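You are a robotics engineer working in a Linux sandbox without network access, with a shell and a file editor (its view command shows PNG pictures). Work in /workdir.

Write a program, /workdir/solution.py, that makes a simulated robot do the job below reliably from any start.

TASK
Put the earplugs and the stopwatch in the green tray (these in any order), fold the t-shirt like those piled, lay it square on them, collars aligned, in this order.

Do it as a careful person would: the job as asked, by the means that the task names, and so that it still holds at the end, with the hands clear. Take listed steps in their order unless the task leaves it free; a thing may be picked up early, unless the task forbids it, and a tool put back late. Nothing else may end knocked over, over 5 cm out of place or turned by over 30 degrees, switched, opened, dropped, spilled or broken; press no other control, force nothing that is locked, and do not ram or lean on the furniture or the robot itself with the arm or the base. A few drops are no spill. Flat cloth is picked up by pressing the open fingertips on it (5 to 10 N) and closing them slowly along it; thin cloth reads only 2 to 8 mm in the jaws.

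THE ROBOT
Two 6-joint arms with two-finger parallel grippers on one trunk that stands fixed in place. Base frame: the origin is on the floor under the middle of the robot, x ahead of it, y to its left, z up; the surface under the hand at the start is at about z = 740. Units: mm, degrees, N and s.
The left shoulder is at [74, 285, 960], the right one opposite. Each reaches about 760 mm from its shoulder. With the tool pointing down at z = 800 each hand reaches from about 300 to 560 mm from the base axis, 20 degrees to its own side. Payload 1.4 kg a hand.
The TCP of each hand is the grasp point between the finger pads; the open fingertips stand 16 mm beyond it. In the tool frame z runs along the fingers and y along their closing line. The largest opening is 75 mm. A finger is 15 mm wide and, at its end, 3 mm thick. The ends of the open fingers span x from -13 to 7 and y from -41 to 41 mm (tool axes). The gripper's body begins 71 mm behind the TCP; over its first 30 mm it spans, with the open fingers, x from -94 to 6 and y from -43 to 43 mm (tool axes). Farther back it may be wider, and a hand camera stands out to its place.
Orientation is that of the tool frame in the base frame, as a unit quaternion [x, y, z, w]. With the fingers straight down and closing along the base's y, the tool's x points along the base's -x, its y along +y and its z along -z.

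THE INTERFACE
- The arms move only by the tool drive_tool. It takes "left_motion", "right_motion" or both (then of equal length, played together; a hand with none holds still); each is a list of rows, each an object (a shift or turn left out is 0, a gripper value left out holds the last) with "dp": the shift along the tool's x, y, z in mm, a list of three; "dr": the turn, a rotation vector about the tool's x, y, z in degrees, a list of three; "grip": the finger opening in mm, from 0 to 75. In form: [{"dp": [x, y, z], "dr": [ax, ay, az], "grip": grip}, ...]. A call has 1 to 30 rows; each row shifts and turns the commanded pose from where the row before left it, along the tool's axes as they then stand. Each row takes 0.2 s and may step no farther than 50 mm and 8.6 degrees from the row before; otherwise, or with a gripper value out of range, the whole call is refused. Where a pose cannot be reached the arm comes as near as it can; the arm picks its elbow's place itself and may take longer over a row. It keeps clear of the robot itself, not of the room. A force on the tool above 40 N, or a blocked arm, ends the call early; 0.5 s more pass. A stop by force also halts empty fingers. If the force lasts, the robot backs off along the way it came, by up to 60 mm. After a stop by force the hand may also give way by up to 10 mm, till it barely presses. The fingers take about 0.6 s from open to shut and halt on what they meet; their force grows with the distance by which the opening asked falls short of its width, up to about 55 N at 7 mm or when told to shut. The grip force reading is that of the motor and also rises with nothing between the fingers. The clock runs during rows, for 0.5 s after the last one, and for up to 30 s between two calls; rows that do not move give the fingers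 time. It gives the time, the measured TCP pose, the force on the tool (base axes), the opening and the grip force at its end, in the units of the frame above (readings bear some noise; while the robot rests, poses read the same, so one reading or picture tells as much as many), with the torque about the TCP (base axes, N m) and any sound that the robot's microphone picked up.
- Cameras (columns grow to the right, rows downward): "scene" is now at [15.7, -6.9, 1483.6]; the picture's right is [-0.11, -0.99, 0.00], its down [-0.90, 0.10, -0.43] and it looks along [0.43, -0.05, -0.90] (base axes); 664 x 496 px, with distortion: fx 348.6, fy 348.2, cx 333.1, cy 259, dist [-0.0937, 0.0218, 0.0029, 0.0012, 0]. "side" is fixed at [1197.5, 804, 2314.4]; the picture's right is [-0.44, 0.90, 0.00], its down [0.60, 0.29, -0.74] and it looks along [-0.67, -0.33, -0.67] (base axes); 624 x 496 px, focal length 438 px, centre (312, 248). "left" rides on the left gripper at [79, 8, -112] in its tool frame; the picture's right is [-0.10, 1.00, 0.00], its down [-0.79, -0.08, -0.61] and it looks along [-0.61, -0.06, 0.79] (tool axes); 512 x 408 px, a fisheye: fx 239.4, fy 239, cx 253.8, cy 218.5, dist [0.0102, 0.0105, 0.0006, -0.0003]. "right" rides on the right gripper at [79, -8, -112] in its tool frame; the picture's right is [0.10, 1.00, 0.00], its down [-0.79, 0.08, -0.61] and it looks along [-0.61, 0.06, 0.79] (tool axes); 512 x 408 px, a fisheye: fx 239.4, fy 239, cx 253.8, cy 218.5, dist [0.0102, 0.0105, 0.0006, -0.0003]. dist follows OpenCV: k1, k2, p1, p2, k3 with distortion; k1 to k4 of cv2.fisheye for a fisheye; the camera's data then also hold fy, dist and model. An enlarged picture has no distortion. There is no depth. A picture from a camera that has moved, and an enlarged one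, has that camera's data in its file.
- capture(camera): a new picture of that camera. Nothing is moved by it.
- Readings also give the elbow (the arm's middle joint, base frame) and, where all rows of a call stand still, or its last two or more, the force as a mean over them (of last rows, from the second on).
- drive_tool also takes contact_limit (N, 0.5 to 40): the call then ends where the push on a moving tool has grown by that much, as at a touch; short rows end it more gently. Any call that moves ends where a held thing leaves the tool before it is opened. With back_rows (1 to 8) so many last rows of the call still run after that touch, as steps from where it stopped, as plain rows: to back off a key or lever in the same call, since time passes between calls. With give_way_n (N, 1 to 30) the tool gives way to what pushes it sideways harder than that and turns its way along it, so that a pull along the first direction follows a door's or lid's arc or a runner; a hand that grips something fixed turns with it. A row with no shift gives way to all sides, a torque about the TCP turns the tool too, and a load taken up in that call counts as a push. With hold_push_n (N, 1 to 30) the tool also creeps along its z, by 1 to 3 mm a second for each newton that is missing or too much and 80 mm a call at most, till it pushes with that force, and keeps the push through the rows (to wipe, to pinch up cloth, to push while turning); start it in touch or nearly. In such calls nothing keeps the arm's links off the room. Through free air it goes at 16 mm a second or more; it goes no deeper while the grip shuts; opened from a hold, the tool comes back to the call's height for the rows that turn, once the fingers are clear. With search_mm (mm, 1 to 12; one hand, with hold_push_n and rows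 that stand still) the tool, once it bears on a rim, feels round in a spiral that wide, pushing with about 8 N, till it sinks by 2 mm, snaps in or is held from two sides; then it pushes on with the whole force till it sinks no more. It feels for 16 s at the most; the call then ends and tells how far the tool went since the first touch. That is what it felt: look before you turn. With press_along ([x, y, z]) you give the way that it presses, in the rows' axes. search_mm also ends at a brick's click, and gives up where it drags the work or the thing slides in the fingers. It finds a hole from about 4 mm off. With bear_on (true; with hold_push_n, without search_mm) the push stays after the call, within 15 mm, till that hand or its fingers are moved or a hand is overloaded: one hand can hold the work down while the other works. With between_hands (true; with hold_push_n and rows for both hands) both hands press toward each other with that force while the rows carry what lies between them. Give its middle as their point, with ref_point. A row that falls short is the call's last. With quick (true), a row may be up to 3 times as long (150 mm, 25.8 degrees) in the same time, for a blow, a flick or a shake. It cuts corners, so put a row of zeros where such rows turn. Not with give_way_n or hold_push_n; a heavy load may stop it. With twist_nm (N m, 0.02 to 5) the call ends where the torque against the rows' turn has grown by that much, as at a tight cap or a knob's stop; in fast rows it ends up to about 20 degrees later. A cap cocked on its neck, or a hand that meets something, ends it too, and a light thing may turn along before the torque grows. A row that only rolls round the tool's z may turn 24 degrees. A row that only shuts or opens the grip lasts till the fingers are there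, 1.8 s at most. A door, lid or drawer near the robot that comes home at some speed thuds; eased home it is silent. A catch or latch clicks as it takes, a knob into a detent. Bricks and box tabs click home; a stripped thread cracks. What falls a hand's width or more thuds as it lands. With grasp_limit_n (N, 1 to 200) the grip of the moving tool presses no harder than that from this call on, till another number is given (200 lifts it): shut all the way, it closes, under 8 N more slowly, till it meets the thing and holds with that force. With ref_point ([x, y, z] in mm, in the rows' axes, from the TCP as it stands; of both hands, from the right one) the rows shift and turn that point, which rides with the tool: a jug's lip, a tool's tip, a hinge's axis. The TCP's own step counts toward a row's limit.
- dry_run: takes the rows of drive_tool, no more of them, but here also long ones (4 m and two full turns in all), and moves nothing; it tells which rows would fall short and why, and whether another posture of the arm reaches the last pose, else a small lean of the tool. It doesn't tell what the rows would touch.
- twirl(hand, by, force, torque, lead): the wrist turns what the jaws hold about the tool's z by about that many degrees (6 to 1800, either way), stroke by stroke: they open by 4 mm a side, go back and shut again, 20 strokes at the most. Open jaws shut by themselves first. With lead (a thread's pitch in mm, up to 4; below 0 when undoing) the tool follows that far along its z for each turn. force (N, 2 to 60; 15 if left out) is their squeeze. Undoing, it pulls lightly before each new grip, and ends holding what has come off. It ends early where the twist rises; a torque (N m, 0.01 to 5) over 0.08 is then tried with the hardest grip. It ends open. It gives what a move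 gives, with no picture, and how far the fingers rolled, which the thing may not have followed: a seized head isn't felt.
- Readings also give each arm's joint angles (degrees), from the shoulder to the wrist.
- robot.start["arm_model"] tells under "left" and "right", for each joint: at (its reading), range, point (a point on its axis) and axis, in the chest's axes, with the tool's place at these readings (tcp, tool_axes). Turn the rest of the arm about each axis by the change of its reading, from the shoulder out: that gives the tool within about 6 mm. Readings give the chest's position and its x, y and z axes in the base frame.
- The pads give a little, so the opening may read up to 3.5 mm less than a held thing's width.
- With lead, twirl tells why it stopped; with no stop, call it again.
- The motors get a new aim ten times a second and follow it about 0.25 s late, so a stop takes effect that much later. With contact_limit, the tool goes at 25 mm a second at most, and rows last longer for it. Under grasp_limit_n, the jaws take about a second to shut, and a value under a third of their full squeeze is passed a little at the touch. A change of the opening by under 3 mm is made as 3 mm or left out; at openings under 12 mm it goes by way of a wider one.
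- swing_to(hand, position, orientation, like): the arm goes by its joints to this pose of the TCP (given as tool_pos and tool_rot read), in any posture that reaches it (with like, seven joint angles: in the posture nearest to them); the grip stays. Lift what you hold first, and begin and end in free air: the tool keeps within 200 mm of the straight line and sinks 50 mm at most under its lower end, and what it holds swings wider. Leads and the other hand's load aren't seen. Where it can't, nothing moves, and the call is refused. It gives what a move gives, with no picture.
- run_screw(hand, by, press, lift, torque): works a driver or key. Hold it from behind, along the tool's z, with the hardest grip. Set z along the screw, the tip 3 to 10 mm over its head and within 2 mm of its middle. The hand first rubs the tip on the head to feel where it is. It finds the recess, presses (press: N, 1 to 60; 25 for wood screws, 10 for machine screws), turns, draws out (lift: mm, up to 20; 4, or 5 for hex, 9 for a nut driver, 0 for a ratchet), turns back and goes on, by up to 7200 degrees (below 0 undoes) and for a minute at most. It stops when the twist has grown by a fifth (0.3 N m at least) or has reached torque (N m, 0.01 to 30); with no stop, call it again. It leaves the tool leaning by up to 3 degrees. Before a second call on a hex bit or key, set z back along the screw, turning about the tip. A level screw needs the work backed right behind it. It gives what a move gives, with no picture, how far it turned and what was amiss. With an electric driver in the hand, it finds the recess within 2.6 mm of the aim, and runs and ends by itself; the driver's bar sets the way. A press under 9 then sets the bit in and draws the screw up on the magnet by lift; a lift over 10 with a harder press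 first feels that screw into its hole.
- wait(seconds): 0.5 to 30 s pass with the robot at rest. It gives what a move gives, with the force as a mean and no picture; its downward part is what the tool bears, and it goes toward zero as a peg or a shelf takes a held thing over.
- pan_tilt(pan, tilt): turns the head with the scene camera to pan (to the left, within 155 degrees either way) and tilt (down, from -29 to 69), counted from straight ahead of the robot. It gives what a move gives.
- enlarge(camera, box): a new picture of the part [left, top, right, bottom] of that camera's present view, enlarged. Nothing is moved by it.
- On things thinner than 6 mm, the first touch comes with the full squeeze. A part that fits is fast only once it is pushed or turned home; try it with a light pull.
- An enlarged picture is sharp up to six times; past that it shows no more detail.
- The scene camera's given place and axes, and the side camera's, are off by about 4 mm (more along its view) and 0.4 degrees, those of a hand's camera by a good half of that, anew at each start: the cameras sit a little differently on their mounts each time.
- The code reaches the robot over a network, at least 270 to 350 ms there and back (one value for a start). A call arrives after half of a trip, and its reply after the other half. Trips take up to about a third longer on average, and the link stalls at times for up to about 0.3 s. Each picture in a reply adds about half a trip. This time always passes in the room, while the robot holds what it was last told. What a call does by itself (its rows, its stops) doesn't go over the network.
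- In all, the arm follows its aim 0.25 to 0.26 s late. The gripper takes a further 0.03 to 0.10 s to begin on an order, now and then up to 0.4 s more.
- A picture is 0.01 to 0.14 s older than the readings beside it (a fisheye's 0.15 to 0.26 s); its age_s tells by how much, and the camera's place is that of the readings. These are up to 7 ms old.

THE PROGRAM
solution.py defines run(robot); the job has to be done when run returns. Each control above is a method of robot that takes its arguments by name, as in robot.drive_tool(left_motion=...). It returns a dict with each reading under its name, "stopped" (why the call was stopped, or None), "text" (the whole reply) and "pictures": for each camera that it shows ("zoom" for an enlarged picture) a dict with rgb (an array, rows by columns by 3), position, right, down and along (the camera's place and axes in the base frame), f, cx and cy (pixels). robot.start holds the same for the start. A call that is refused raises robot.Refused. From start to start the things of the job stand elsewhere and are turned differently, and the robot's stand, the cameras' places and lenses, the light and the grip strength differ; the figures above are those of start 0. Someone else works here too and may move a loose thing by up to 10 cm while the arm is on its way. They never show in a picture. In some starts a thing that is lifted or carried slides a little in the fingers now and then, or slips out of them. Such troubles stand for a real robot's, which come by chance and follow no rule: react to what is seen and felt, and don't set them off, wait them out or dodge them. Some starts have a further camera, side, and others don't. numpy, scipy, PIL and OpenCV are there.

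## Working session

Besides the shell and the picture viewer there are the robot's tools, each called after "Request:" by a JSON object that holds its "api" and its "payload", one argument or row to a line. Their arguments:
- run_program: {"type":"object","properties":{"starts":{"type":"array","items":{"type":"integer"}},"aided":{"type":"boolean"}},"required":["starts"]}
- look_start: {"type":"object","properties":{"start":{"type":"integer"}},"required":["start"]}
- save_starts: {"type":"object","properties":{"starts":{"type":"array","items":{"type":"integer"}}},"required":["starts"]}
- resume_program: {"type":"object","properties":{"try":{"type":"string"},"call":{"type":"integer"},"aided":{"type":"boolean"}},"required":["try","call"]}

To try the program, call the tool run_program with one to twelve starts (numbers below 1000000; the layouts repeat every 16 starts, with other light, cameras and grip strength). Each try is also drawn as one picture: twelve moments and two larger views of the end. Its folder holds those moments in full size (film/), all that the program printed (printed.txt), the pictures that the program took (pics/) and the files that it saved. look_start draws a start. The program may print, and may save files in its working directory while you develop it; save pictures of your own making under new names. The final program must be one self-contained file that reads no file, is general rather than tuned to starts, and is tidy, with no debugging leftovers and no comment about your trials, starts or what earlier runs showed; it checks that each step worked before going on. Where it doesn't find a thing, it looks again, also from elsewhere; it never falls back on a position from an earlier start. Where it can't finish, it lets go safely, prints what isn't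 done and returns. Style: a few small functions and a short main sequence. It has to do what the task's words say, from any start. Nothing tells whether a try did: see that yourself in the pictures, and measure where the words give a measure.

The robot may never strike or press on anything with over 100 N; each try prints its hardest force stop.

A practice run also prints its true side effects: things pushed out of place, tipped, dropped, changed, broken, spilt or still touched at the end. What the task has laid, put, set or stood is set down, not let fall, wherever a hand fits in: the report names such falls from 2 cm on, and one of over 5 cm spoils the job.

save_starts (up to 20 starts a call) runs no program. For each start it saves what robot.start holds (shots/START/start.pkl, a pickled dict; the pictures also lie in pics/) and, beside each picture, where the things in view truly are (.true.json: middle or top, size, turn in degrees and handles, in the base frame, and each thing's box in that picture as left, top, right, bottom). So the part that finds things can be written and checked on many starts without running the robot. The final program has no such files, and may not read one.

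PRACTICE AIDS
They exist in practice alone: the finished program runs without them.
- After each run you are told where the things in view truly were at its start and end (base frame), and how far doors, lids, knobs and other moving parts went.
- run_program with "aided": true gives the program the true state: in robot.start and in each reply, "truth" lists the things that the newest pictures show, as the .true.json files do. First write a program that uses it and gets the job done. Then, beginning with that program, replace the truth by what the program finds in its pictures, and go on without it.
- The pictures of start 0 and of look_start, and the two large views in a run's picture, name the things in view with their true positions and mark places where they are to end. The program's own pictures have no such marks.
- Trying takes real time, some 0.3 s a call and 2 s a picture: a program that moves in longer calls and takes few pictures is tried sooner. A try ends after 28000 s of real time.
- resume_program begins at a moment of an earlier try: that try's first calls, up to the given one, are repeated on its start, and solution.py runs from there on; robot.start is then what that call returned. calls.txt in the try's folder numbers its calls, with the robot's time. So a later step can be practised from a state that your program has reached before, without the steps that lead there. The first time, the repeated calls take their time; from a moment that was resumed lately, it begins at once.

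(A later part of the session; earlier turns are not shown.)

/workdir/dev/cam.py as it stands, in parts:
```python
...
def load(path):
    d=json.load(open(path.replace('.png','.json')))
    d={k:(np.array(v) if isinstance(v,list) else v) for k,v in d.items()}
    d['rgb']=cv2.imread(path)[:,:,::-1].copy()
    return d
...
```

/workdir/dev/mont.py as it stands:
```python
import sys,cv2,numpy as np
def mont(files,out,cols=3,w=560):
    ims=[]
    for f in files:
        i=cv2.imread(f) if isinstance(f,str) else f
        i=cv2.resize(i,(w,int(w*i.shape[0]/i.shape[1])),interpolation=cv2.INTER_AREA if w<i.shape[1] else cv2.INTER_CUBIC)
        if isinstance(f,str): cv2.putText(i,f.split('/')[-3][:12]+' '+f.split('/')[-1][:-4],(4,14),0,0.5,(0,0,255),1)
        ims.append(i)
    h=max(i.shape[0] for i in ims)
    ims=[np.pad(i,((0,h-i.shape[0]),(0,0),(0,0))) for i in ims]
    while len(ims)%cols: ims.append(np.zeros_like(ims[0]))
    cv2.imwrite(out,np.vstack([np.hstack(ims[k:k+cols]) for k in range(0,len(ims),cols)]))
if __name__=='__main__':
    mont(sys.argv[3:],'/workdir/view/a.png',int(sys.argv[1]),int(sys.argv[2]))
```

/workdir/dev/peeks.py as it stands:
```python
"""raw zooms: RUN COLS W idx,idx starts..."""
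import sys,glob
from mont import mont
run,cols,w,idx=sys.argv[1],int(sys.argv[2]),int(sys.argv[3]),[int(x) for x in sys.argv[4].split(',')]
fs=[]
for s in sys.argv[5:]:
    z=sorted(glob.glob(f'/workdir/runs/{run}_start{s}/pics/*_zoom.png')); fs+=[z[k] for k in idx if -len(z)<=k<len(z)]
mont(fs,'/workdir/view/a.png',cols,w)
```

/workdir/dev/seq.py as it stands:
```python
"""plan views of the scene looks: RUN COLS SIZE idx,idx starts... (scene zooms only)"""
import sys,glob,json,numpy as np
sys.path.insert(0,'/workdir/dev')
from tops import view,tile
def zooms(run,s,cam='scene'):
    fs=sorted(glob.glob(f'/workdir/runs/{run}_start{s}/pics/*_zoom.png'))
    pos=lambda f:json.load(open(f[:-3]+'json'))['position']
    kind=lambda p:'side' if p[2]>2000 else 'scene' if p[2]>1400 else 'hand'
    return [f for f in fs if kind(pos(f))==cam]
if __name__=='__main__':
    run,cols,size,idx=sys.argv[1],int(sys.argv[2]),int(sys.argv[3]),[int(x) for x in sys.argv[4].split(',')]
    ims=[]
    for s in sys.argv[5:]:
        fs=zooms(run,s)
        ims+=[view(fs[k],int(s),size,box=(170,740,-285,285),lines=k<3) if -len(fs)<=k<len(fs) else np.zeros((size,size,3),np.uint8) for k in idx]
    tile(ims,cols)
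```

View /workdir/view/a.png

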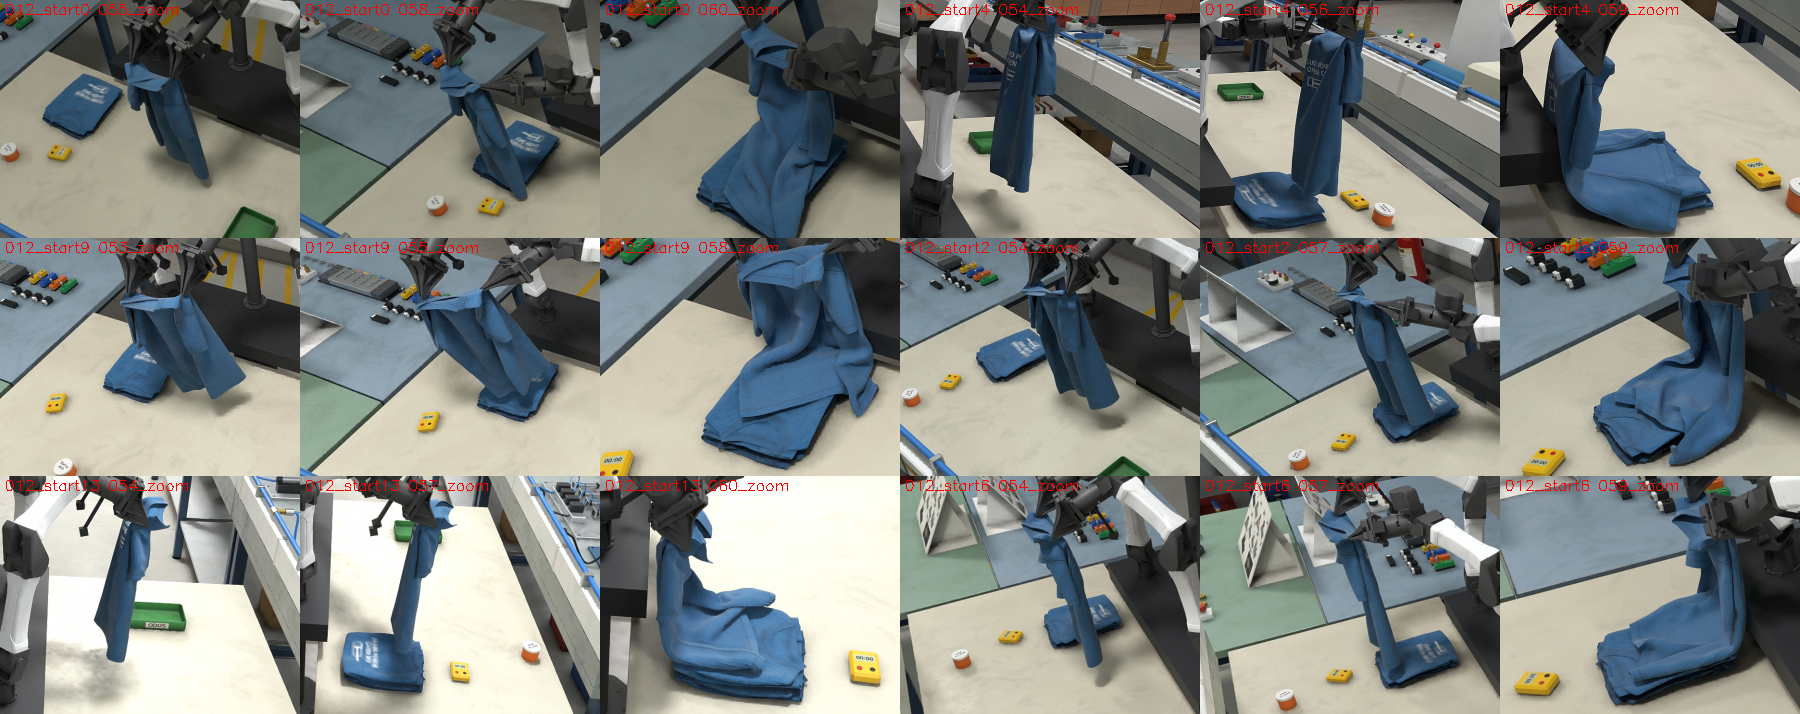

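```bash
cd /workdir/dev; python3 peeks.py 012 6 300 4,5,6 7 3 12 5 15 11; cat /workdir/runs/012_start13/printed.txt; ls /workdir/runs/012_start13; python3 - <<'E'
import json,glob
f=sorted(glob.glob('/workdir/shots/0/pics/*scene*.true.json'))[0]
d=json.load(open(f)); 
for t in (d['things'] if isinstance(d,dict) else d):
    if 'shirt' in t['name']: print(t)
E
```

```text
fold=106 du=10 high=0.55 second=108 more=12 height=0.8 sweep=0.7 bite=34 down=54 taut=6 turn=25
len 502 span 274 l y29 l13 t31 e -5 -3 3 at 2 1 0 F 12 | gap 3.6 end y-17 l34 t-28 -5 3 -2 3.6 |
edge 93 1.3 6 l y-8 l32 t-8 e -7 0 1 at 4 -1 1 F 11 | r y170 l10 t169 e 3 -6 4 at 1 4 6 F 14 | gap 4.0 2.8 pull -7.0 257.0 moved 281 end y-12 l50 t-21 -2 -3 3 4.0 | y142 l36 t119 2 1 -3 2.4 |
strip 190 -0.2 2.3 1 5 top 675 off 17 REG 0.29 l y-4 l38 t-7 e 5 -8 -8 at -5 1 -10 F 8 | r y1 l40 t1 e 0 0 0 at -2 0 -4 F 10 | gap 4.0 3.6 over y-74 l108 t-40 -2 -1 0 3.6 | y-1 l65 t-1 -1 2 0 3.6 | end y-18 l70 t-53 -8 -5 7 3.6 | y-0 l39 t25 -1 -1 -2 3.6 |
calls.txt
film
film.png
log.json
pics
printed.txt
solution.py
{'name': 'blue t-shirt', 'centre': [444.0, -70.0, 742.0], 'corners': [[561.0, 209.0, 743.0], [178.0, 103.0, 742.0], [191.0, -261.0, 742.0], [580.0, -340.0, 743.0]], 'top_z': 747.0, 'own_corners': [[191.0, -261.0, 742.0], [178.0, 103.0, 742.0], [561.0, 209.0, 743.0], [580.0, -340.0, 743.0]], 'lies_open': 1.0, 'neck': [668.0, -62.0, 742.0], 'box': [225, 155, 439, 341]}
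{'name': 'folded blue t-shirt', 'centre': [303.0, -453.0, 771.0], 'size': [215.0, 244.0, 21.0], 'yaw': -89.0, 'tilt': 0, 'foot_top_z': [761.0, 781.0], 'box': [457, 216, 558, 312]}
{'name': 'folded blue t-shirt', 'centre': [312.0, -460.0, 750.0], 'size': [215.0, 244.0, 21.0], 'yaw': -91.0, 'tilt': 0, 'foot_top_z': [738.0, 762.0], 'box': [457, 237, 488, 310]}
```

View /workdir/view/a.png

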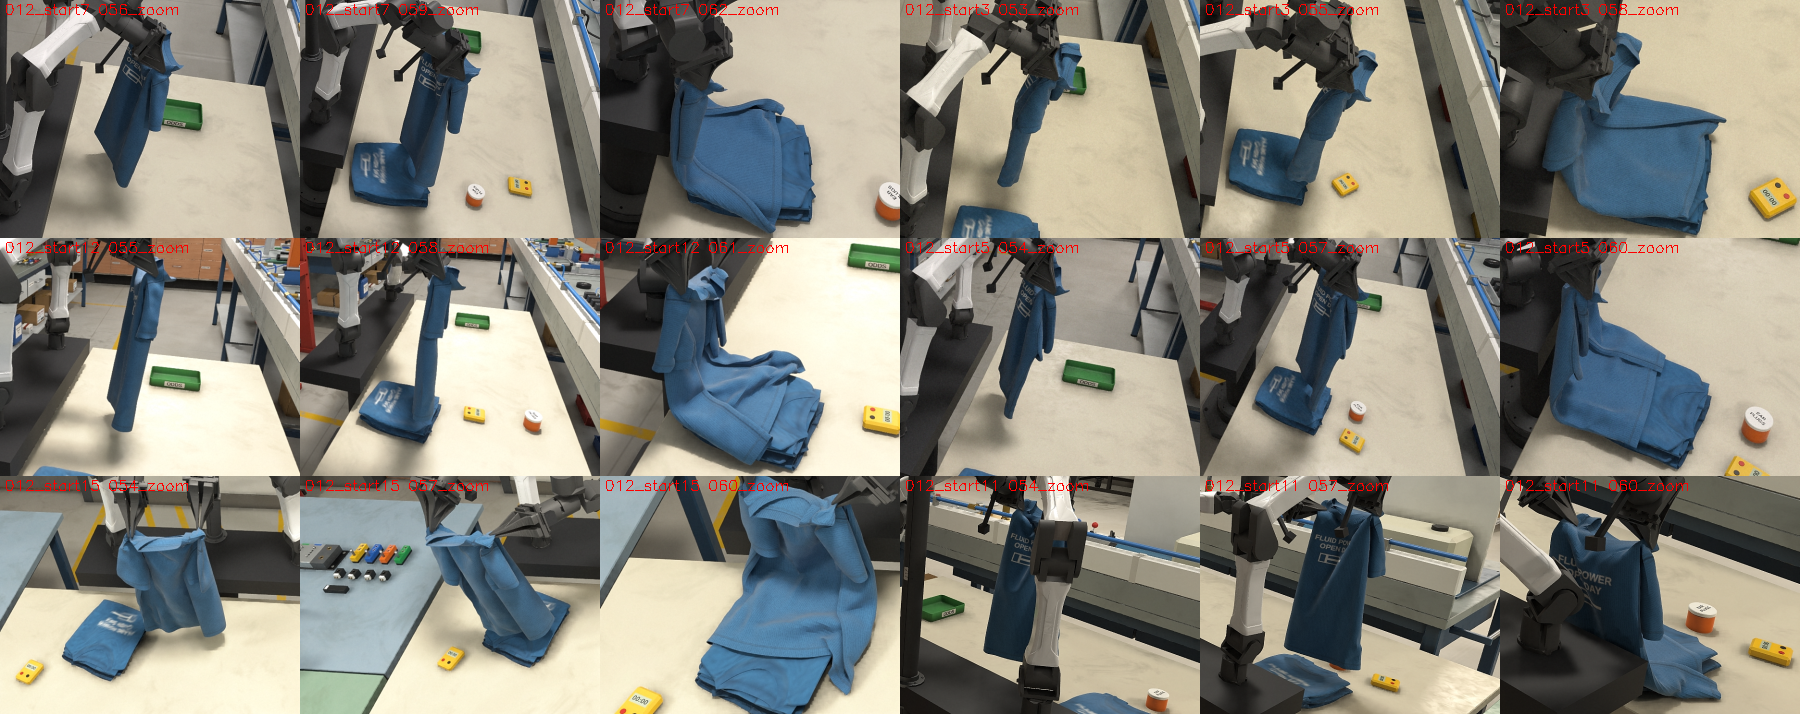

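```bash
cd /workdir/dev; sed -n '/^def pinch/,$p' e9.py; cat fake4.py; cat chk.sh; cat table.py
```

```text
def pinch(robot, a, mask, held, outs, rots, opening, sweep=0, force=7):
    hands = list(held)
    spots = {h: held[h] + outs[h] * opening / 2 for h in hands}
    high = postures({h: spots[h] + UP * 90 for h in hands}, rots)
    if len(hands) == 2:
        least = apart(**{h: solve(h, spots[h], rots[h]) for h in hands})[0]
        if least < 42: print('stance apart', round(least), end=' ')
    a.travel(high, grip=opening)
    err = {h: register(robot, a, h, mask) for h in hands}
    touch = {h: spots[h] - err[h][:3] + UP * (1 + 9 * np.hypot(*rots[h][:2, 2])) for h in hands}
    for h in hands:
        fixed = turn(-.7 * err[h][3:]) @ rots[h]
        other = [solve(o, touch[o], rots[o]) for o in hands if o != h]
        rots[h] = near(h, touch[h], fixed, opening=opening, deep=28, margin=3, other=other[0] if other else None)
    above = lambda h, z: solve(h, touch[h] + UP * z, rots[h])
    a.go({**{h: above(h, 26) for h in hands}, 'step': 30}, tag='hover')
    a.go({**{h: a.steered(h, above(h, 16)) for h in hands}, 'rows': 2}, tag='low')
    low = {h: (a.pose(h)[0] - touch[h]).round() for h in hands}
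    land = {h: a.steered(h, above(h, min(-1, low[h][2] - 4))) for h in hands}
    a.go({**land, 'rows': 2}, {**{h: land[h] + pressing(h, above(h, 0), force) - above(h, 0) for h in hands}, 'rows': 2}, tag='press')
    for h in hands:
        print(h[0], tell(rots[h]), 'e', *err[h][:3].round().astype(int), 'at', *(a.pose(h)[0] - touch[h]).round().astype(int), 'F', round(a.last[h + '_force'][2]), end=' | ')
        robot.capture(camera=h)
    inward = {h: solve(h, touch[h] - outs[h] * sweep * opening / 2, rots[h]) - above(h, 0) for h in hands}
    a.go(*[{**{h: a.aim[h] + inward[h] * (1 - g / opening) + [0, 0, 0, 0, 0, .3 * (-1) ** i] for h in hands}, 'grip': g} for i, g in enumerate([*np.linspace(opening, 13, 6)[1:], 0, 0, 0])], tag='close')
    print('gap', *[a.gap(h) for h in hands], end=' ')
    return {h: err[h][:3] for h in hands}


def straddle(held, outs, opening, leans={}, yaws=None):
    spots = {h: held[h] + outs[h] * opening / 2 for h in held}
    return stances(spots, yaws or {h: heading(outs[h]) - 90 for h in held}, leans, either=not yaws)


def release(robot, a, tips, opening=35, away={}, rise=10):
    hands = list(tips)
    print('end', *[' '.join(map(str, (tell(a.pose(h)[1]), *(a.pose(h)[0] - tips[h][-1]).round().astype(int), a.gap(h), '|'))) for h in hands])
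    poses = {h: a.pose(h) for h in hands}
    a.go({**{h: a.aim[h] + [0, 0, 0, 0, 0, .5] for h in hands}, 'grip': opening, 'rows': 3},
         *path(a, {h: [p + UP * rise + away.get(h, 0), p + away.get(h, 0) + UP * 90] for h, (p, r) in poses.items()}, opening=opening), tag='away')
    a.travel({h: solve(h, *PARK[h]) for h in hands})


def arc(start, end, height, n=8):
    t = np.radians(np.linspace(0, 180, n + 1)[1:])[:, None]
    return start + (end - start) * (1 - np.cos(t)) / 2 + UP * height * np.sin(t)


def peek(robot, p):
    if 'side' in robot.start['pictures']:
        zoom(robot, robot.start['pictures']['side'], 'side', p - 170, p + 170)


def fold_sleeve(robot, a, mask, h, o, u, span, P):
    s, opening = SIDES[h], 40
    w = s * np.cross(UP, u)
    out = unit(heading(w) + 28 * s)
    tip = at_z(extreme(GRID[mask], .26 * u + w))
    held = tip + s * np.cross(UP, out) * 24 - out * 24
    err = pinch(robot, a, with_hem(mask, o, u), {h: held}, {h: out}, straddle({h: held}, {h: out}, opening), opening)[h]
    d = (held - tip) @ w + span - P['fold']
    tips = {h: arc(held + out * opening / 2, held - w * (2 * d - 5) + u * P['du'] + UP * 18, P['high'] * d - 9) - err}
    a.go(*path(a, tips, {h: turn(UP, -45 * s) @ a.pose(h)[1]}), tag='flap')
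    release(robot, a, tips, rise=25)


def pair(way, across, err):
    return {h: np.array(way) + s * across - err[h] for h, s in SIDES.items()}


def fold_hem(robot, a, mask, pic, P):
    c, u, length, width = box(mask, X)
    v, opening = np.cross(UP, u), 46
    o = c + u * (length / 2 - 510)
    inset = max(24, (P['x'] - o[0]) / u[0] + abs(v[0]) * 100)
    outs = {h: s * v for h, s in SIDES.items()}
    held = {h: rim(mask, u, outs[h], o @ u + inset) - outs[h] * 26 for h in HANDS}
    print('inset', round(inset), end=' ')
    err = pinch(robot, a, with_hem(mask, o, u), held, outs, straddle(held, outs, opening, yaws=dict.fromkeys(HANDS, heading(u))), opening, P['sweep'])
    mid, across = (held['left'] + held['right']) / 2, (held['left'] - held['right']) / 2 + 5 * v
    top = mid + u * (240 - mid[0])
    a.go(*path(a, pair([mid + UP * 20] + [mid + (top - mid) * f + UP * P['lift'] * f for f in (.3, .55, .8, 1)], across, err), None, 40), tag='lift')
    seen = GRID[look(robot, pic)]
    seen = seen[np.abs((seen - mid[:2]) @ v[:2]) < 75]
    far = (seen @ u[:2]).max()
    end = mid + u * (far - P['short'] - mid @ u)
    half = (510 - inset - P['short']) / 2
    print('far', round(far), end=' ')
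    tips = pair([end + (u * x + UP * z) * half for x, z in ((-1.1, .98), (-.9, .87), (-.65, .71), (-.4, .5), (-.18, .28), (0, .1))], across, err)
    a.go(*path(a, tips, dict.fromkeys(HANDS, tool(heading(u))), 35), tag='hem')
    release(robot, a, tips, 35, {h: u * 15 + outs[h] * 10 for h in HANDS})


def turn_over(robot, a, mask, P):
    c, u, length, width = box(mask, X)
    v, opening = np.cross(UP, u), P['bite'] + 22
    outs = dict.fromkeys(HANDS, v)
    held = {h: rim(mask, u, v, c @ u + along) - v * P['bite'] for h, along in (('left', length / 2 - 50), ('right', 24 - length / 2))}
    err = pinch(robot, a, mask, held, outs, straddle(held, outs, opening), opening)
    mid, across = (held['left'] + held['right']) / 2, (held['left'] - held['right']) / 2 + 3 * u
    hang = (mid - c) @ v + width / 2
    hinge = mid + v * (115 - mid[1])
    up = lambda y, z: hinge + (v * y + UP * z) * hang
    if P['flip'] == 'roll':
        first = [mid + (up(.8, .5) - mid) * f + UP * 15 * (f < 1) for f in (.2, .5, .75, 1)]
        second = [up(*p) for p in ((.5, .55), (.2, .6), (-.15, .6), (-.5, .55), (-.8, .42), (-1.05, .25), (-1.2, .12))]
    else:
        top = P['flip']
        first = [mid + (up(.1, top) - mid) * [f, f, g] for f, g in ((0, .12), (.3, .4), (.65, .72), (1, 1))]
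        second = [up(*p) for p in ((-.15, top - .04), (-.4, .88), (-.62, .7), (-.8, .5), (-.93, .3), (-1.03, .12))]
    mids = {'left': leaning(-10, 20, -20), 'right': leaning(165, 35, 20)}
    ends = {'left': leaning(-10, 20, -20), 'right': leaning(155, 35, 50)}
    a.go(*path(a, pair([mid + v * 15 + UP * 15] + first + second[:1], across, err), mids, 35), tag='rise')
    peek(robot, hinge + UP * 100)
    tips = pair(second[1:], across, err)
    a.go(*path(a, tips, ends, 35), tag='flip')
    release(robot, a, tips, 40, dict.fromkeys(HANDS, -v * P['brush']), 10 if P['brush'] else 25)


def lay_on_pile(robot, a, mask, goal, to, P):
    c, u, length, width = box(mask, X)
    v, opening = np.cross(UP, u), P['bite'] + 22
    outs = {h: s * v for h, s in SIDES.items()}
    held = {h: rim(mask, u, outs[h], c @ u + length / 2 - 47) - outs[h] * P['bite'] for h in HANDS}
    err = pinch(robot, a, mask, held, outs, straddle(held, outs, opening, yaws=dict.fromkeys(HANDS, heading(u))), opening, P['sweep'])
    mid, half = (held['left'] + held['right']) / 2, (held['left'] - held['right']) @ v / 2 + 5
    hang = length - 47
    last = np.cross(UP, to)
    end = goal + to * (hang - length / 2) + last * ((mid - c) @ v)
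    def tips(way):
        out = {h: np.array([p + s * w * half for p, w in way]) for h, s in SIDES.items()}
        for i, p in enumerate(out['left']):
            back = to * max(0, np.linalg.norm((p - BASE['left'])[:2]) - 752) / .45
            out['left'][i] -= back; out['right'][i] -= back
        return {h: out[h] - err[h] for h in HANDS}
    up = [(mid - u * hang * x + UP * (hang * z + 20), v) for x, z in ((0, 0), (.12, .3), (.3, .58), (.5, .82), (.6, 1.05))]
    start = end - to * (hang + 4) + UP * (hang + 25)
    start += to * max(0, 188 + half * abs(last[0]) - start[0])
    over = [(up[-1][0] + (start - up[-1][0]) * f + UP * 25 * (f < 1), unit(heading(v) + (heading(last) - heading(v)) * f)) for f in (.2, .4, .6, .8, 1)]
    down = [(end - to * hang * x + UP * (hang * z + 20), last) for x, z in ((.9, .9), (.74, .76), (.55, .6), (.36, .41), (.17, .2), (0, 0))]
    yaw = heading(to)
    a.go(*path(a, tips(up), None, 40), tag='lift')
    peek(robot, up[-1][0] - UP * 100)
    a.go(*path(a, tips(over), {'left': leaning(yaw - 15, 45, -85), 'right': leaning(yaw, 15, 20)}, 40), {'rows': 1}, tag='carry')
    print('over', *[' '.join(map(str, (tell(a.pose(h)[1]), *(a.pose(h)[0] - tips(over)[h][-1]).round().astype(int), a.gap(h), '|'))) for h in HANDS], end=' ')
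    a.go(*path(a, tips(down), {'left': leaning(yaw - 10, 45, -70), 'right': leaning(yaw, 25, 70)}, 30), tag='lay')
    robot.enlarge(camera='scene', box=[380, 60, 660, 340])
    release(robot, a, tips(down), 36, {h: s * last * 15 for h, s in SIDES.items()})


def work(robot):
    a = Arms(robot)
    k = PANS.index(robot.start['head pan, tilt'][0])
    pile = truth_of(robot.start, 'folded blue t-shirt')
    pu = unit(pile['yaw'] + 90)
    d = GRID - pile['centre'][:2]
    PILE[0] = (np.abs(d @ pu[:2]) < 150) & (d @ np.cross(UP, pu)[:2] < 112)
    OBSTACLES.append((np.array(pile['centre'][:2]), np.array([130, 120]), 785))
    i = [0, 4, 9, 2, 7, 3, 13, 12, 6, 5, 15, 11].index(k)
    P = {'fold': (99, 103)[i // 6], 'du': (9, 15)[i % 2], 'high': (.5, .6)[i // 2 % 2], 'x': (222, 228)[i // 3 % 2], 'sweep': (0, .8)[(i + i // 2) % 2],
         'lift': 240, 'short': (40, 30)[i // 4 % 2], 'bite': (24, 30)[(i + i // 4) % 2], 'flip': (1.12, .97, 'roll')[(i + i // 3) % 3], 'brush': (0, 35)[i // 2 % 2]}
    print(*[f'{k}={v}' for k, v in P.items()])
    for h in HANDS:
        a.swing(h, *PARK[h])
    robot.pan_tilt(pan=0, tilt=62)
    pic = robot.capture(camera='scene')['pictures']['scene']
    mask = look(robot, pic)
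    o, u, v, span = flat_frame(mask)
    fold_sleeve(robot, a, mask, 'left', o, u, span, P)
    fold_sleeve(robot, a, look(robot, pic), 'right', o, u, span, P)
    fold_hem(robot, a, look(robot, pic), pic, P)
    turn_over(robot, a, look(robot, pic), P)
    lay_on_pile(robot, a, look(robot, pic), at_z(pile['centre'], 783), pu, P)
    c = np.array(pile['centre'])
    zoom(robot, pic, 'scene', c - [170, 170, 30], c + [170, 170, 30])


def run(robot):
    try:
        work(robot)
    except Exception:
        import traceback
        print('Error', traceback.format_exc()[-300:])
"""fake run with synthetic masks"""
import sys,importlib.util,numpy as np,cv2
sys.path.insert(0,'/workdir/dev')
from fake import Fake
from table import things
sp=importlib.util.spec_from_file_location('sol','/workdir/solution.py');m=importlib.util.module_from_spec(sp);sp.loader.exec_module(m)
def draw(P):
    im=np.zeros(m.GRID.shape[:2],np.uint8)
    cv2.fillPoly(im,[((np.array(P)-m.GRID[0,0])/1.5)[:,::-1].round().astype(np.int32)],1); return im>0
def poly(i,pts):
    c=np.array(things(i)['blue t-shirt']['own_corners']); o=(c[0]+c[1])[:2]/2; v=(c[1]-c[0])[:2]; v/=np.linalg.norm(v); u=np.array([v[1],-v[0]])
    return draw([o+u*a+v*b for a,b in pts])
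half=[(0,182),(300,178),(297,228),(386,275),(465,150),(500,55)]; cut=[(0,105),(487,105),(500,55)]
mir=lambda h:[(a,-b) for a,b in h[::-1]]
for i in map(int,sys.argv[1:]):
    print('==',i); f=Fake(i); m.OBSTACLES.clear(); m.LOG.clear(); n=[0]
    x0=things(i)['blue t-shirt']['centre'][0]-259.5; yc=things(i)['blue t-shirt']['centre'][1]
    def look(*a):
        n[0]+=1
        if n[0]==1: return poly(i,half+[(484,0)]+mir(half))
        if n[0]==2: return poly(i,cut+[(484,0)]+mir(half))
        if n[0]==3: return poly(i,[(a+min(0,168-x0),b+270-yc-81) for a,b in cut+[(484,0)]+mir(half)])
        return poly(i,[(a+min(0,168-x0),b-20-yc) for a,b in cut+[(484,0)]+mir(cut)])
    m.look=look; m.hand_error=lambda *a:(np.zeros(6),0,1)
    m.run(f); print('T',round(f.r['time_s']))
cd /tmp; (python3 /workdir/dev/fake4.py $1 > /tmp/o1.txt 2>&1 &  python3 /workdir/dev/fake4.py $2 > /tmp/o2.txt 2>&1; wait); cat o1.txt o2.txt | grep -oE '== [0-9]+|(stance )?apart [-0-9 ]+|JUMP [a-z]+ [0-9]+ [0-9]+|SHORT.*|travel [-0-9]+|Error.*|^T [0-9]+|gap|far' | paste -sd' ' | sed 's/== /\n== /g'
import json,numpy as np,glob,pickle
L=np.array([60,300.]);R=np.array([60,-300.])
def things(i):
    T={}
    for c in ('scene','side','left','right'):
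        try: t=json.load(open(f'/workdir/shots/{i}/pics/000_{c}.true.json'))['things']
        except Exception: continue
        for x in t:
            n=x['name']
            if n.startswith('folded'): n='pile' if x['centre'][2]>760 else 'pile2'
            T.setdefault(n,x)
    return T
if __name__=='__main__':
  for i in range(16):
    T=things(i); p=T['pile']; a=np.radians(p['yaw']+90); u=np.array([np.cos(a),np.sin(a)]); v=np.array([-u[1],u[0]]); c=np.array(p['centre'][:2])
    fl=c+u*122+v*100; nl=c-u*122+v*100; nr=c-u*122-v*100
    s=pickle.load(open(f'/workdir/shots/{i}/start.pkl','rb'))
    f=lambda n:(T[n]['centre'][:2],int(np.linalg.norm(T[n]['centre'][:2]-R)),T[n]['yaw']) if n in T else None
    print(i,'yc',T['blue t-shirt']['centre'][:2],'pile',c,round(p['yaw']+90),'FL r',int(np.linalg.norm(fl-L)),'NL',nl.round(),'NR',nr.round(),'jar',f('earplugs'),'watch',f('stopwatch'),'side' in s['pictures'],s['head pan, tilt'][0], s['chest position'])
```

```bash
cd /workdir/dev; ls /workdir/runs | grep 011 | tr '\n' ' '; python3 seq.py 011 8 220 1,2,3,4 $(ls /workdir/runs | grep 011_ | sed 's/011_start//' | head -12)
```

```text
011_start0 011_start11 011_start12 011_start13 011_start15 011_start2 011_start3 011_start4 011_start5 011_start6 011_start7 011_start9 
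```

View /workdir/view/a.png

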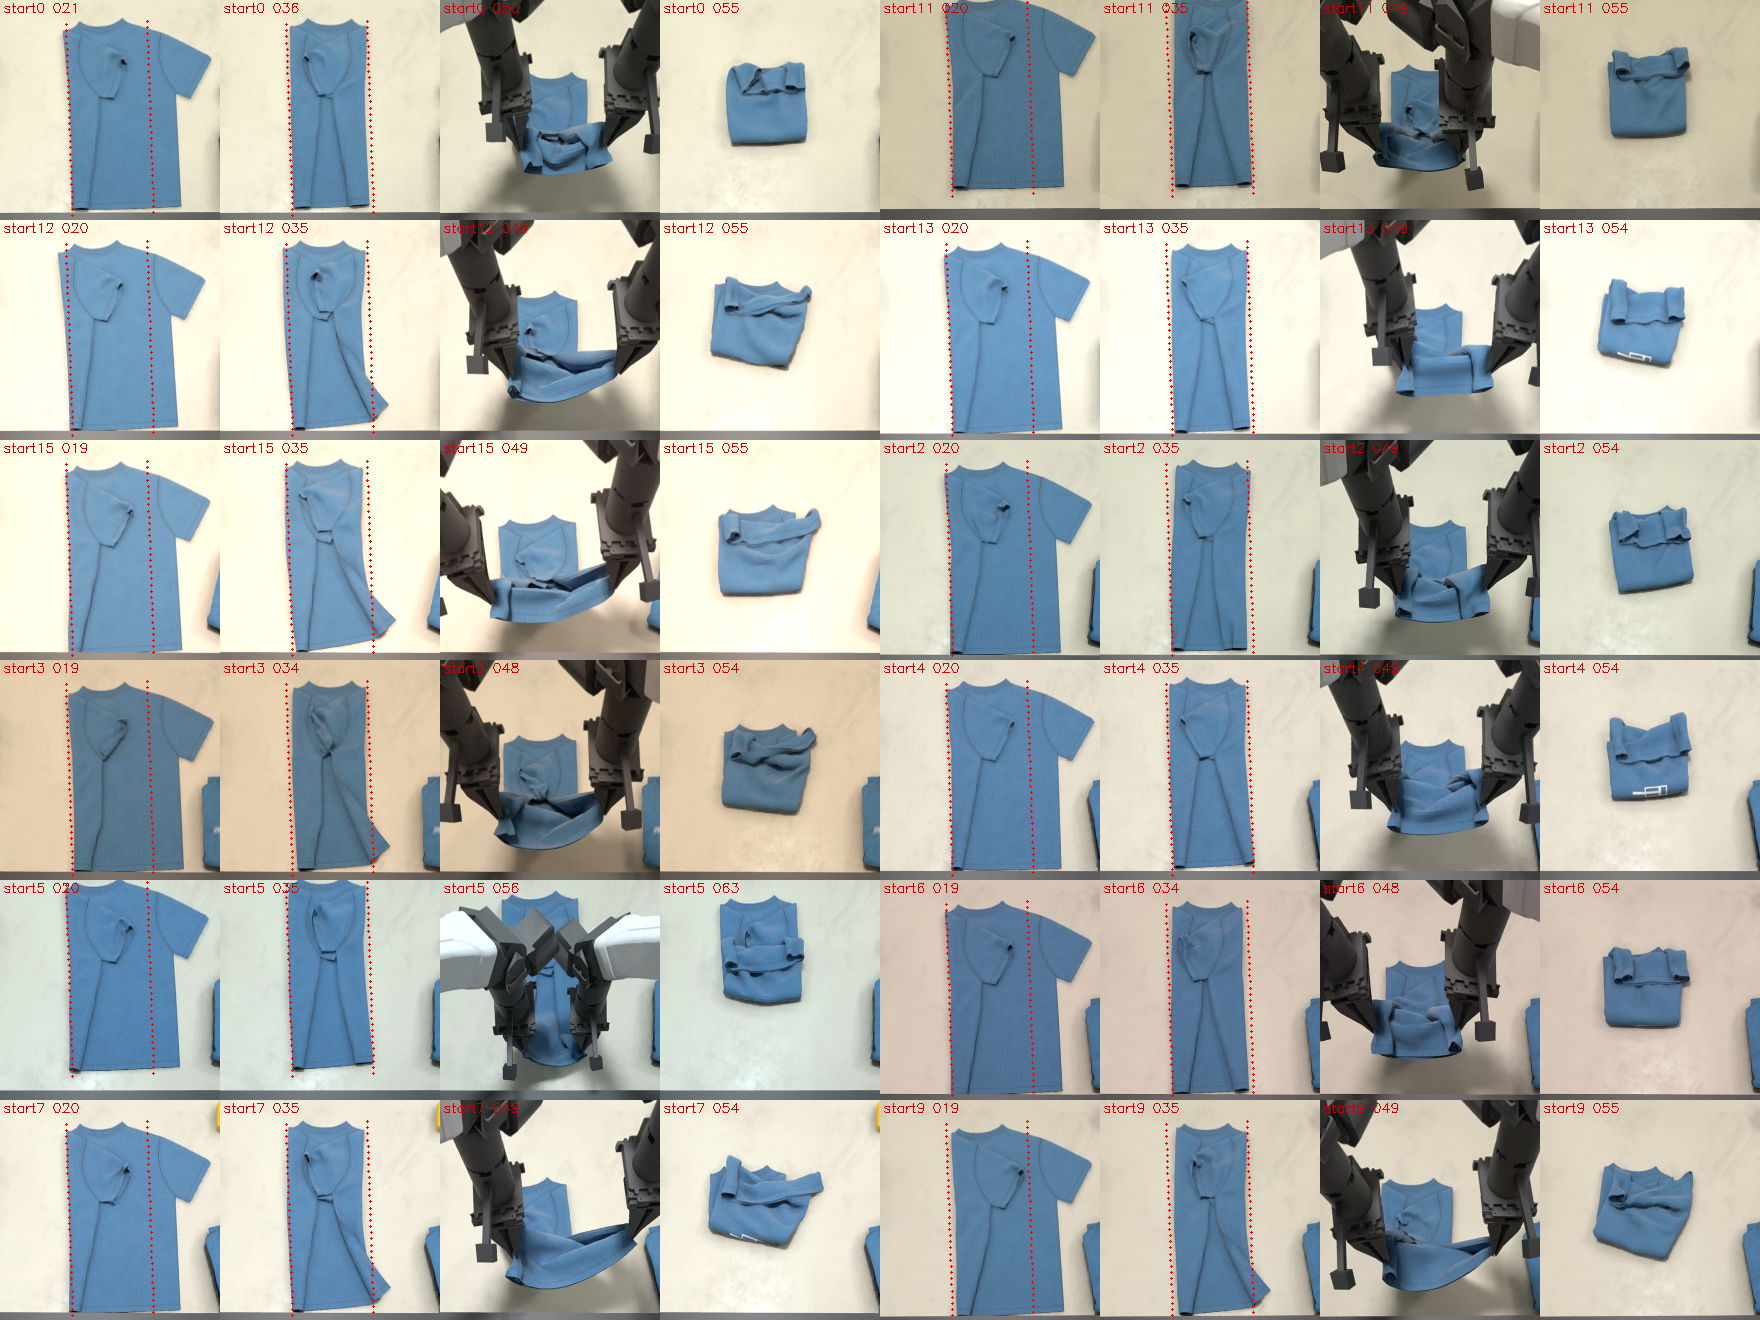

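```bash
cd /workdir/dev; grep -h -A1 STOP /workdir/runs/012_start{7,3,12,15}/printed.txt | cut -c1-420 | grep -oE "STOP.*" | head; python3 table.py | cut -c1-110; cat fake.py; sed -n 1,60p calib6.py
```

```text
STOP press None ["righthed as far as the arm can: row 4 (row 4: the arm would meet the robot's body; short by 5.0 mm and 1.0 degrees)"]
STOP pull None ["righted as far as the arm can: row 4 (row 4: the arm would meet the robot's body; short by 10.0 mm and 1.0 degrees)"]
STOP pull None ["righted as far as the arm can: row 2 (row 2: the arm would meet the robot's body; short by 10.0 mm and 1.0 degrees)"]
STOP pull None ["righted as far as the arm can: row 5 (row 5: the arm would meet the robot's body; short by 20.0 mm and 3.0 degrees)"]
STOP ahead None ["left  as far as the arm can: row 10 (row 10: the arm would meet the robot's body; short by 16.0 mm and 3.0 degrees)"]
STOP ahead None ["left ed as far as the arm can: row 1 (row 1: the arm would meet the robot's body; short by 27.0 mm and 7.0 degrees)"]
STOP ahead None ["righted as far as the arm can: row 2 (row 2: the arm would meet the robot's body; short by 15.0 mm and 1.0 degrees)"]
STOP ahead None ["righted as far as the arm can: row 1 (row 1: the arm would meet the robot's body; short by 28.0 mm and 2.0 degrees)"]
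STOP ahead None ["righted as far as the arm can: row 1 (row 1: the arm would meet the robot's body; short by 26.0 mm and 2.0 degrees)"]
STOP ahead None ["righted as far as the arm can: row 1 (row 1: the arm would meet the robot's body; short by 27.0 mm and 2.0 degrees)"]
0 yc [444.0, -70.0] pile [ 303. -453.] 1 FL r 745 NL [ 179. -355.] NR [ 183. -555.] jar ([576.0, -532.0], 565,
1 yc [444.0, 80.0] pile [ 321. -303.] -7 FL r 651 NL [ 212. -189.] NR [ 188. -387.] jar ([564.0, -327.0], 504,
2 yc [444.0, -70.0] pile [ 316. -426.] -8 FL r 753 NL [ 209. -310.] NR [ 181. -508.] jar ([679.0, -493.0], 648
3 yc [444.0, 80.0] pile [ 308. -247.] -2 FL r 585 NL [ 190. -143.] NR [ 183. -343.] jar ([624.0, -451.0], 583,
4 yc [444.0, -20.0] pile [ 306. -377.] 5 FL r 670 NL [ 176. -288.] NR [ 193. -487.] jar ([573.0, -492.0], 547,
5 yc [494.0, -20.0] pile [ 360. -378.] -5 FL r 729 NL [ 247. -268.] NR [ 230. -467.] jar ([577.0, -360.0], 520
6 yc [444.0, 80.0] pile [ 312. -266.] 2 FL r 592 NL [ 187. -170.] NR [ 194. -370.] jar ([702.0, -249.0], 644, 
7 yc [444.0, -20.0] pile [ 303. -379.] 10 FL r 657 NL [ 165. -302.] NR [ 200. -499.] jar ([561.0, -399.0], 510
8 yc [444.0, 80.0] pile [ 291. -253.] 5 FL r 560 NL [ 161. -164.] NR [ 178. -363.] jar ([699.0, -217.0], 644, 
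9 yc [444.0, 80.0] pile [ 307. -261.] 6 FL r 574 NL [ 175. -174.] NR [ 196. -373.] jar ([708.0, -242.0], 650, 
10 yc [444.0, 80.0] pile [ 302. -283.] -1 FL r 607 NL [ 182. -181.] NR [ 178. -381.] jar ([759.0, -222.0], 703
11 yc [494.0, 80.0] pile [ 347. -315.] -6 FL r 674 NL [ 236. -203.] NR [ 215. -402.] jar ([555.0, -331.0], 495
12 yc [444.0, -20.0] pile [ 297. -413.] -4 FL r 721 NL [ 182. -305.] NR [ 168. -504.] jar ([708.0, -354.0], 65
13 yc [444.0, -70.0] pile [ 327. -453.] -1 FL r 762 NL [ 207. -351.] NR [ 203. -551.] jar ([772.0, -371.0], 71
14 yc [444.0, -70.0] pile [ 300. -392.] 0 FL r 693 NL [ 178. -292.] NR [ 178. -492.] jar ([535.0, -560.0], 541
15 yc [444.0, 80.0] pile [ 335. -284.] -17 FL r 672 NL [ 248. -153.] NR [ 189. -344.] jar ([689.0, -348.0], 63
"""Kinematic stand-in for the robot, to catch crashes before a real try."""
import sys,pickle,json,numpy as np,importlib.util
from scipy.spatial.transform import Rotation as Rot
class Fake:
    class Refused(Exception): pass
    def __init__(s,i):
        s.start=pickle.load(open(f'/workdir/shots/{i}/start.pkl','rb'))
        s.start['truth']=sum([json.load(open(f'/workdir/shots/{i}/pics/000_{c}.true.json'))['things'] for c in s.start['pictures']],[])
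        s.r=dict(s.start); s.r['text']=''
    def drive_tool(s,**k):
        s.r=dict(s.r)
        for h in ('left','right'):
            rows=k.get(h+'_motion')
            if not rows: continue
            assert len(rows)<=30
            p=np.array(s.r[h+'_tool_pos']);R=Rot.from_quat(s.r[h+'_tool_rot'])
            for r in rows:
                dp=r.get('dp',[0,0,0]);dr=r.get('dr',[0,0,0])
                assert np.linalg.norm(dp)<=50 and (np.linalg.norm(dr)<=8.6 or (abs(dr[0])+abs(dr[1])<1e-6 and abs(dr[2])<=24)),r
                p=p+R.apply(dp);R=R*Rot.from_rotvec(dr,degrees=True)
                if 'grip' in r: assert 0<=r['grip']<=75; s.r[h+'_finger_gap']=max(r['grip'],4)
            s.r[h+'_tool_pos']=p.tolist();s.r[h+'_tool_rot']=R.as_quat().tolist(); n=len(rows)
        s.r['time_s']+=.85+.2*n
        return s.r
    def swing_to(s,hand,position,orientation,like=None):
        s.r=dict(s.r); s.r[hand+'_tool_pos']=position; s.r[hand+'_tool_rot']=orientation; return s.r
    def pan_tilt(s,**k): return s.r
    def wait(s,**k): return s.r
    def dry_run(s,**k): return s.r
    def capture(s,camera): return dict(s.r,pictures=s.start['pictures'])
    def enlarge(s,camera,box): return dict(s.r,pictures={'zoom':s.start['pictures'][camera]})
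if __name__=='__main__':
    sp=importlib.util.spec_from_file_location('sol','/workdir/solution.py');m=importlib.util.module_from_spec(sp);sp.loader.exec_module(m)
    for i in sys.argv[1:]:
        print('==',i); f=Fake(int(i)); m.run(f); print('T',f.r['time_s'])
import json,glob,re
from core0 import *
from scipy.optimize import least_squares
L=[]
for f in glob.glob('../runs/005_*/calib.json'): L+=json.load(open(f))
B=[];F=[]
for x in L:
    if x['kind']!='arms': continue
    m=re.findall(r'\(row (\d+): ([^;]*);',x['text']); r,why=min((int(a),b) for a,b in m) if m else (None,None)
    Q=np.array([x['Q'][h] for h in HANDS])
    if r is None: F+=[Q[:,k] for k in range(0,23,3)]
    elif r>=8 and 'other' in why: B.append((Q[:,r-7]+Q[:,r-8])/2)
B=np.array(B);F=np.array(F)[::3];print(len(B),len(F))
HAND=np.array([(-44,0,-130),(-44,0,-90),(-70,35,-65),(-70,-35,-65),(-15,35,-65),(-15,-35,-65),(-15,32,-25),(-15,-32,-25),(-3,32,5),(-3,-32,5),(82,0,-115),(40,0,-113)])-TIP
G=np.array([0]*5+[1]+[2]*4+[3,4,5,5,6,6,6,6,7,7,8,8,9,10])
def balls(h,q):
    t,r,p=forward(h,q); f=np.linspace(0,1,6)[:-1,None]
    return np.concatenate([p[:,:1]+(p[:,1:2]-p[:,:1])*f,p[:,1:2]+(p[:,2:3]-p[:,1:2])*f,p[:,2:],t[:,None]+np.einsum('nij,kj->nki',r.as_matrix(),HAND)],1)
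def D(Q): return np.linalg.norm(balls('left',Q[:,0])[:,:,None]-balls('right',Q[:,1])[:,None],axis=-1)
DB,DF=D(B),D(F)
d=lambda P,X:(X-P[G][:,None]-P[G]).min((1,2))
P=np.array([40,45,40,40,40,40,30,22,15,25,15.])
r=least_squares(lambda X:np.r_[d(X,DB),np.minimum(d(X,DF),0),(X-P)*.2],P,loss='soft_l1',f_scale=8)
print(r.x.round(),np.percentile(d(r.x,DB),[1,5,25,50,75,95,99]).round(),np.percentile(d(r.x,DF),[0,1,5]).round())
P=np.array([40,45,40,40,40,40,30,24,15,25,10.])
print(np.percentile(d(P,DB),[1,5,25,50,75,95,99]).round(),np.percentile(d(P,DF),[0,1,5,25]).round())
X=DB-P[G][:,None]-P[G]; k=X.reshape(len(X),-1).argmin(1); a,b=G[k//len(G)],G[k%len(G)]
for g in range(11):
    s=(a==g)|(b==g)
    if s.any(): print(g,s.sum(),np.percentile(d(P,DB)[s],[10,50,90]).round())
```

```bash
cd /workdir/dev; cat /workdir/runs/005_start*/solution.py | sed -n '/^def probe\|^def work\|^def run/,$p' | head -90; python3 - <<'E'
import json,glob
L=json.load(open(glob.glob('/workdir/runs/005_*/calib.json')[0]))
print(len(L)); 
for x in L[:3]: print(x['kind'],x['text'][:600])
E
ls /workdir/runs | cut -c1-3 | uniq -c
```

```text
def run(robot):
    t0 = time.time()
    for h in HANDS:
        tip, rot = PARK[h]
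        r = robot.swing_to(hand=h, position=(tip - rot.apply(TIP)).tolist(), orientation=rot.as_quat().tolist())
        print('swing', r['time_s'], round(time.time() - t0))
    robot.pan_tilt(pan=0, tilt=62)
    pic = robot.capture(camera='scene')['pictures']['scene']
    zoom(robot, pic, 'scene', (170, -380, 740), (800, 400, 740))
    zoom(robot, pic, 'scene', (150, -620, 740), (830, -120, 790))
    print('pics', round(time.time() - t0))
    rng = np.random.default_rng(int(abs(pic['position'][2]) * 1000 + abs(robot.start['head pan, tilt'][0]) * 10))
    q0 = {h: inverse(h, *PARK[h])[0][0] for h in HANDS}
    log = []
    while time.time() - t0 < 150:
        h = HANDS[rng.integers(2)]
        s = 1 if h == 'left' else -1
        tip, rot, q = sample(rng, h, (150, -150 if s > 0 else -380, 742), (200, 380 if s > 0 else 150, 742 + 200 * rng.integers(2)))
        tips = tip + np.outer(np.arange(21, -1, -1) * 6., [1, 0, 0])
        qs, room = inverse(h, tips, Rot.from_quat([rot.as_quat()] * 22))
        if room[0] < 4:
            continue
        via = qs[0] + [0, -15, 0, 0, 0, 0]
        t, r, _ = forward(h, np.r_[np.linspace(q0[h], via, 7)[1:], np.linspace(via, qs[0], 3)[1:-1]])
        rows = rows_for(PARK[h], np.r_[t, tips], list(r) + [rot] * 22)
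        grip = float(rng.choice([0, 40, 75])); rows[0]['grip'] = grip
        try:
            text = robot.dry_run(**{h + '_motion': rows})['text']
        except robot.Refused as e:
            text = 'REF ' + str(e)
        log.append(dict(kind='plate', h=h, tips=tips.tolist(), rot=rot.as_quat().tolist(), grip=grip, text=text))
    while time.time() - t0 < 300:
        a = sample(rng, 'left', (220, -330, 745), (700, 200, 1100))
        b = sample(rng, 'right', (220, -200, 745), (700, 330, 1100))
        if not 60 < np.linalg.norm(a[0] - b[0]) < 500 or a[0][1] - b[0][1] > 120:
            continue
        span = np.linspace(24, -10, 23)
        for again in range(2):
            rows, Q = {}, {}
            for h, p, s in (('left', a, 1), ('right', b, -1)):
                Q[h] = p[2] + np.outer(span * s, [1, 0, 0, 0, 0, 0])
                t, r, _ = forward(h, np.r_[np.linspace(q0[h], Q[h][0], 8)[1:-1], Q[h]])
                rows[h + '_motion'] = rows_for(PARK[h], t, list(r))
            try:
                text = robot.dry_run(**rows)['text']
            except robot.Refused as e:
                text = 'REF ' + str(e)
            log.append(dict(kind='arms', Q={h: Q[h].tolist() for h in HANDS}, text=text))
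            break
    json.dump(log, open('calib.json', 'w'))
    print(len(log))
import time, json
import numpy as np
import cv2
from scipy.spatial.transform import Rotation as Rot

HANDS = ('left', 'right')
BASE = {'left': np.array([60., 300., 960.]), 'right': np.array([60., -300., 960.])}
TIP = np.array([-3., 0., 16.])
UP = np.array([0., 0., 1.])
WRIST = TIP + [44., 0., 166.3]
LOW = np.array([-140., -88., -4., -72., -86., -116.])
HIGH = np.array([140., 118., 159., 99.5, 86., 116.])


def unit(deg):
    a = np.radians(deg)
    return np.stack([np.cos(a), np.sin(a), 0 * a], -1)


def tool(yaw=0, lean=0, toward=None):
    axis = np.cross(unit(yaw if toward is None else toward), UP)
    return Rot.from_rotvec(axis * np.radians(lean)) * Rot.from_euler('yz', [180, yaw], degrees=True)


def inverse(hand, tip, rot):
    m = rot.as_matrix().reshape(-1, 3, 3)
    w = tip - m @ WRIST - BASE[hand]
    az = np.arctan2(w[:, 1], w[:, 0])
    out = unit(np.degrees(az))
    x, z = m[:, :, 0], m[:, :, 2]
    pitch = np.arctan2(-z[:, 2], (z * out).sum(1))
    a, b = (w * out).sum(1) - 20 - 74 * np.cos(pitch), w[:, 2] + 74 * np.sin(pitch)
    span = np.hypot(a, b)
    bend = np.arccos(np.clip((span ** 2 - 264 ** 2 - 252.2 ** 2) / (2 * 264 * 252.2), -1, 1))
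    shoulder = np.arctan2(a, b) - np.arctan2(252.2 * np.sin(bend), 264 + 252.2 * np.cos(bend))
    x0 = -out * np.sin(pitch)[:, None] - UP * np.cos(pitch)[:, None]
    roll = np.arctan2((np.cross(z, x0) * x).sum(1), (x0 * x).sum(1))
    sway = np.arcsin((z * np.cross(UP, out)).sum(1).clip(-1, 1))
    q = np.degrees(np.c_[az, shoulder, bend, np.pi / 2 + pitch - shoulder - bend, sway, roll])
277
plate every row is in reach
plate every row is in reach
plate left hand would fall short: row 15, 16, 17, 18, 19, 20, 21, 22, 23, 24, 25, 26, 27, 28, 29 (row 15: the arm would meet the robot's body; short by 6.0 mm and 0.0 degrees; no clear posture reaches the last pose from here)
      1 002
      4 003
      4 004
     12 005
     10 006
     12 007
     12 008
     12 009
      6 010
     12 011
     12 012
```

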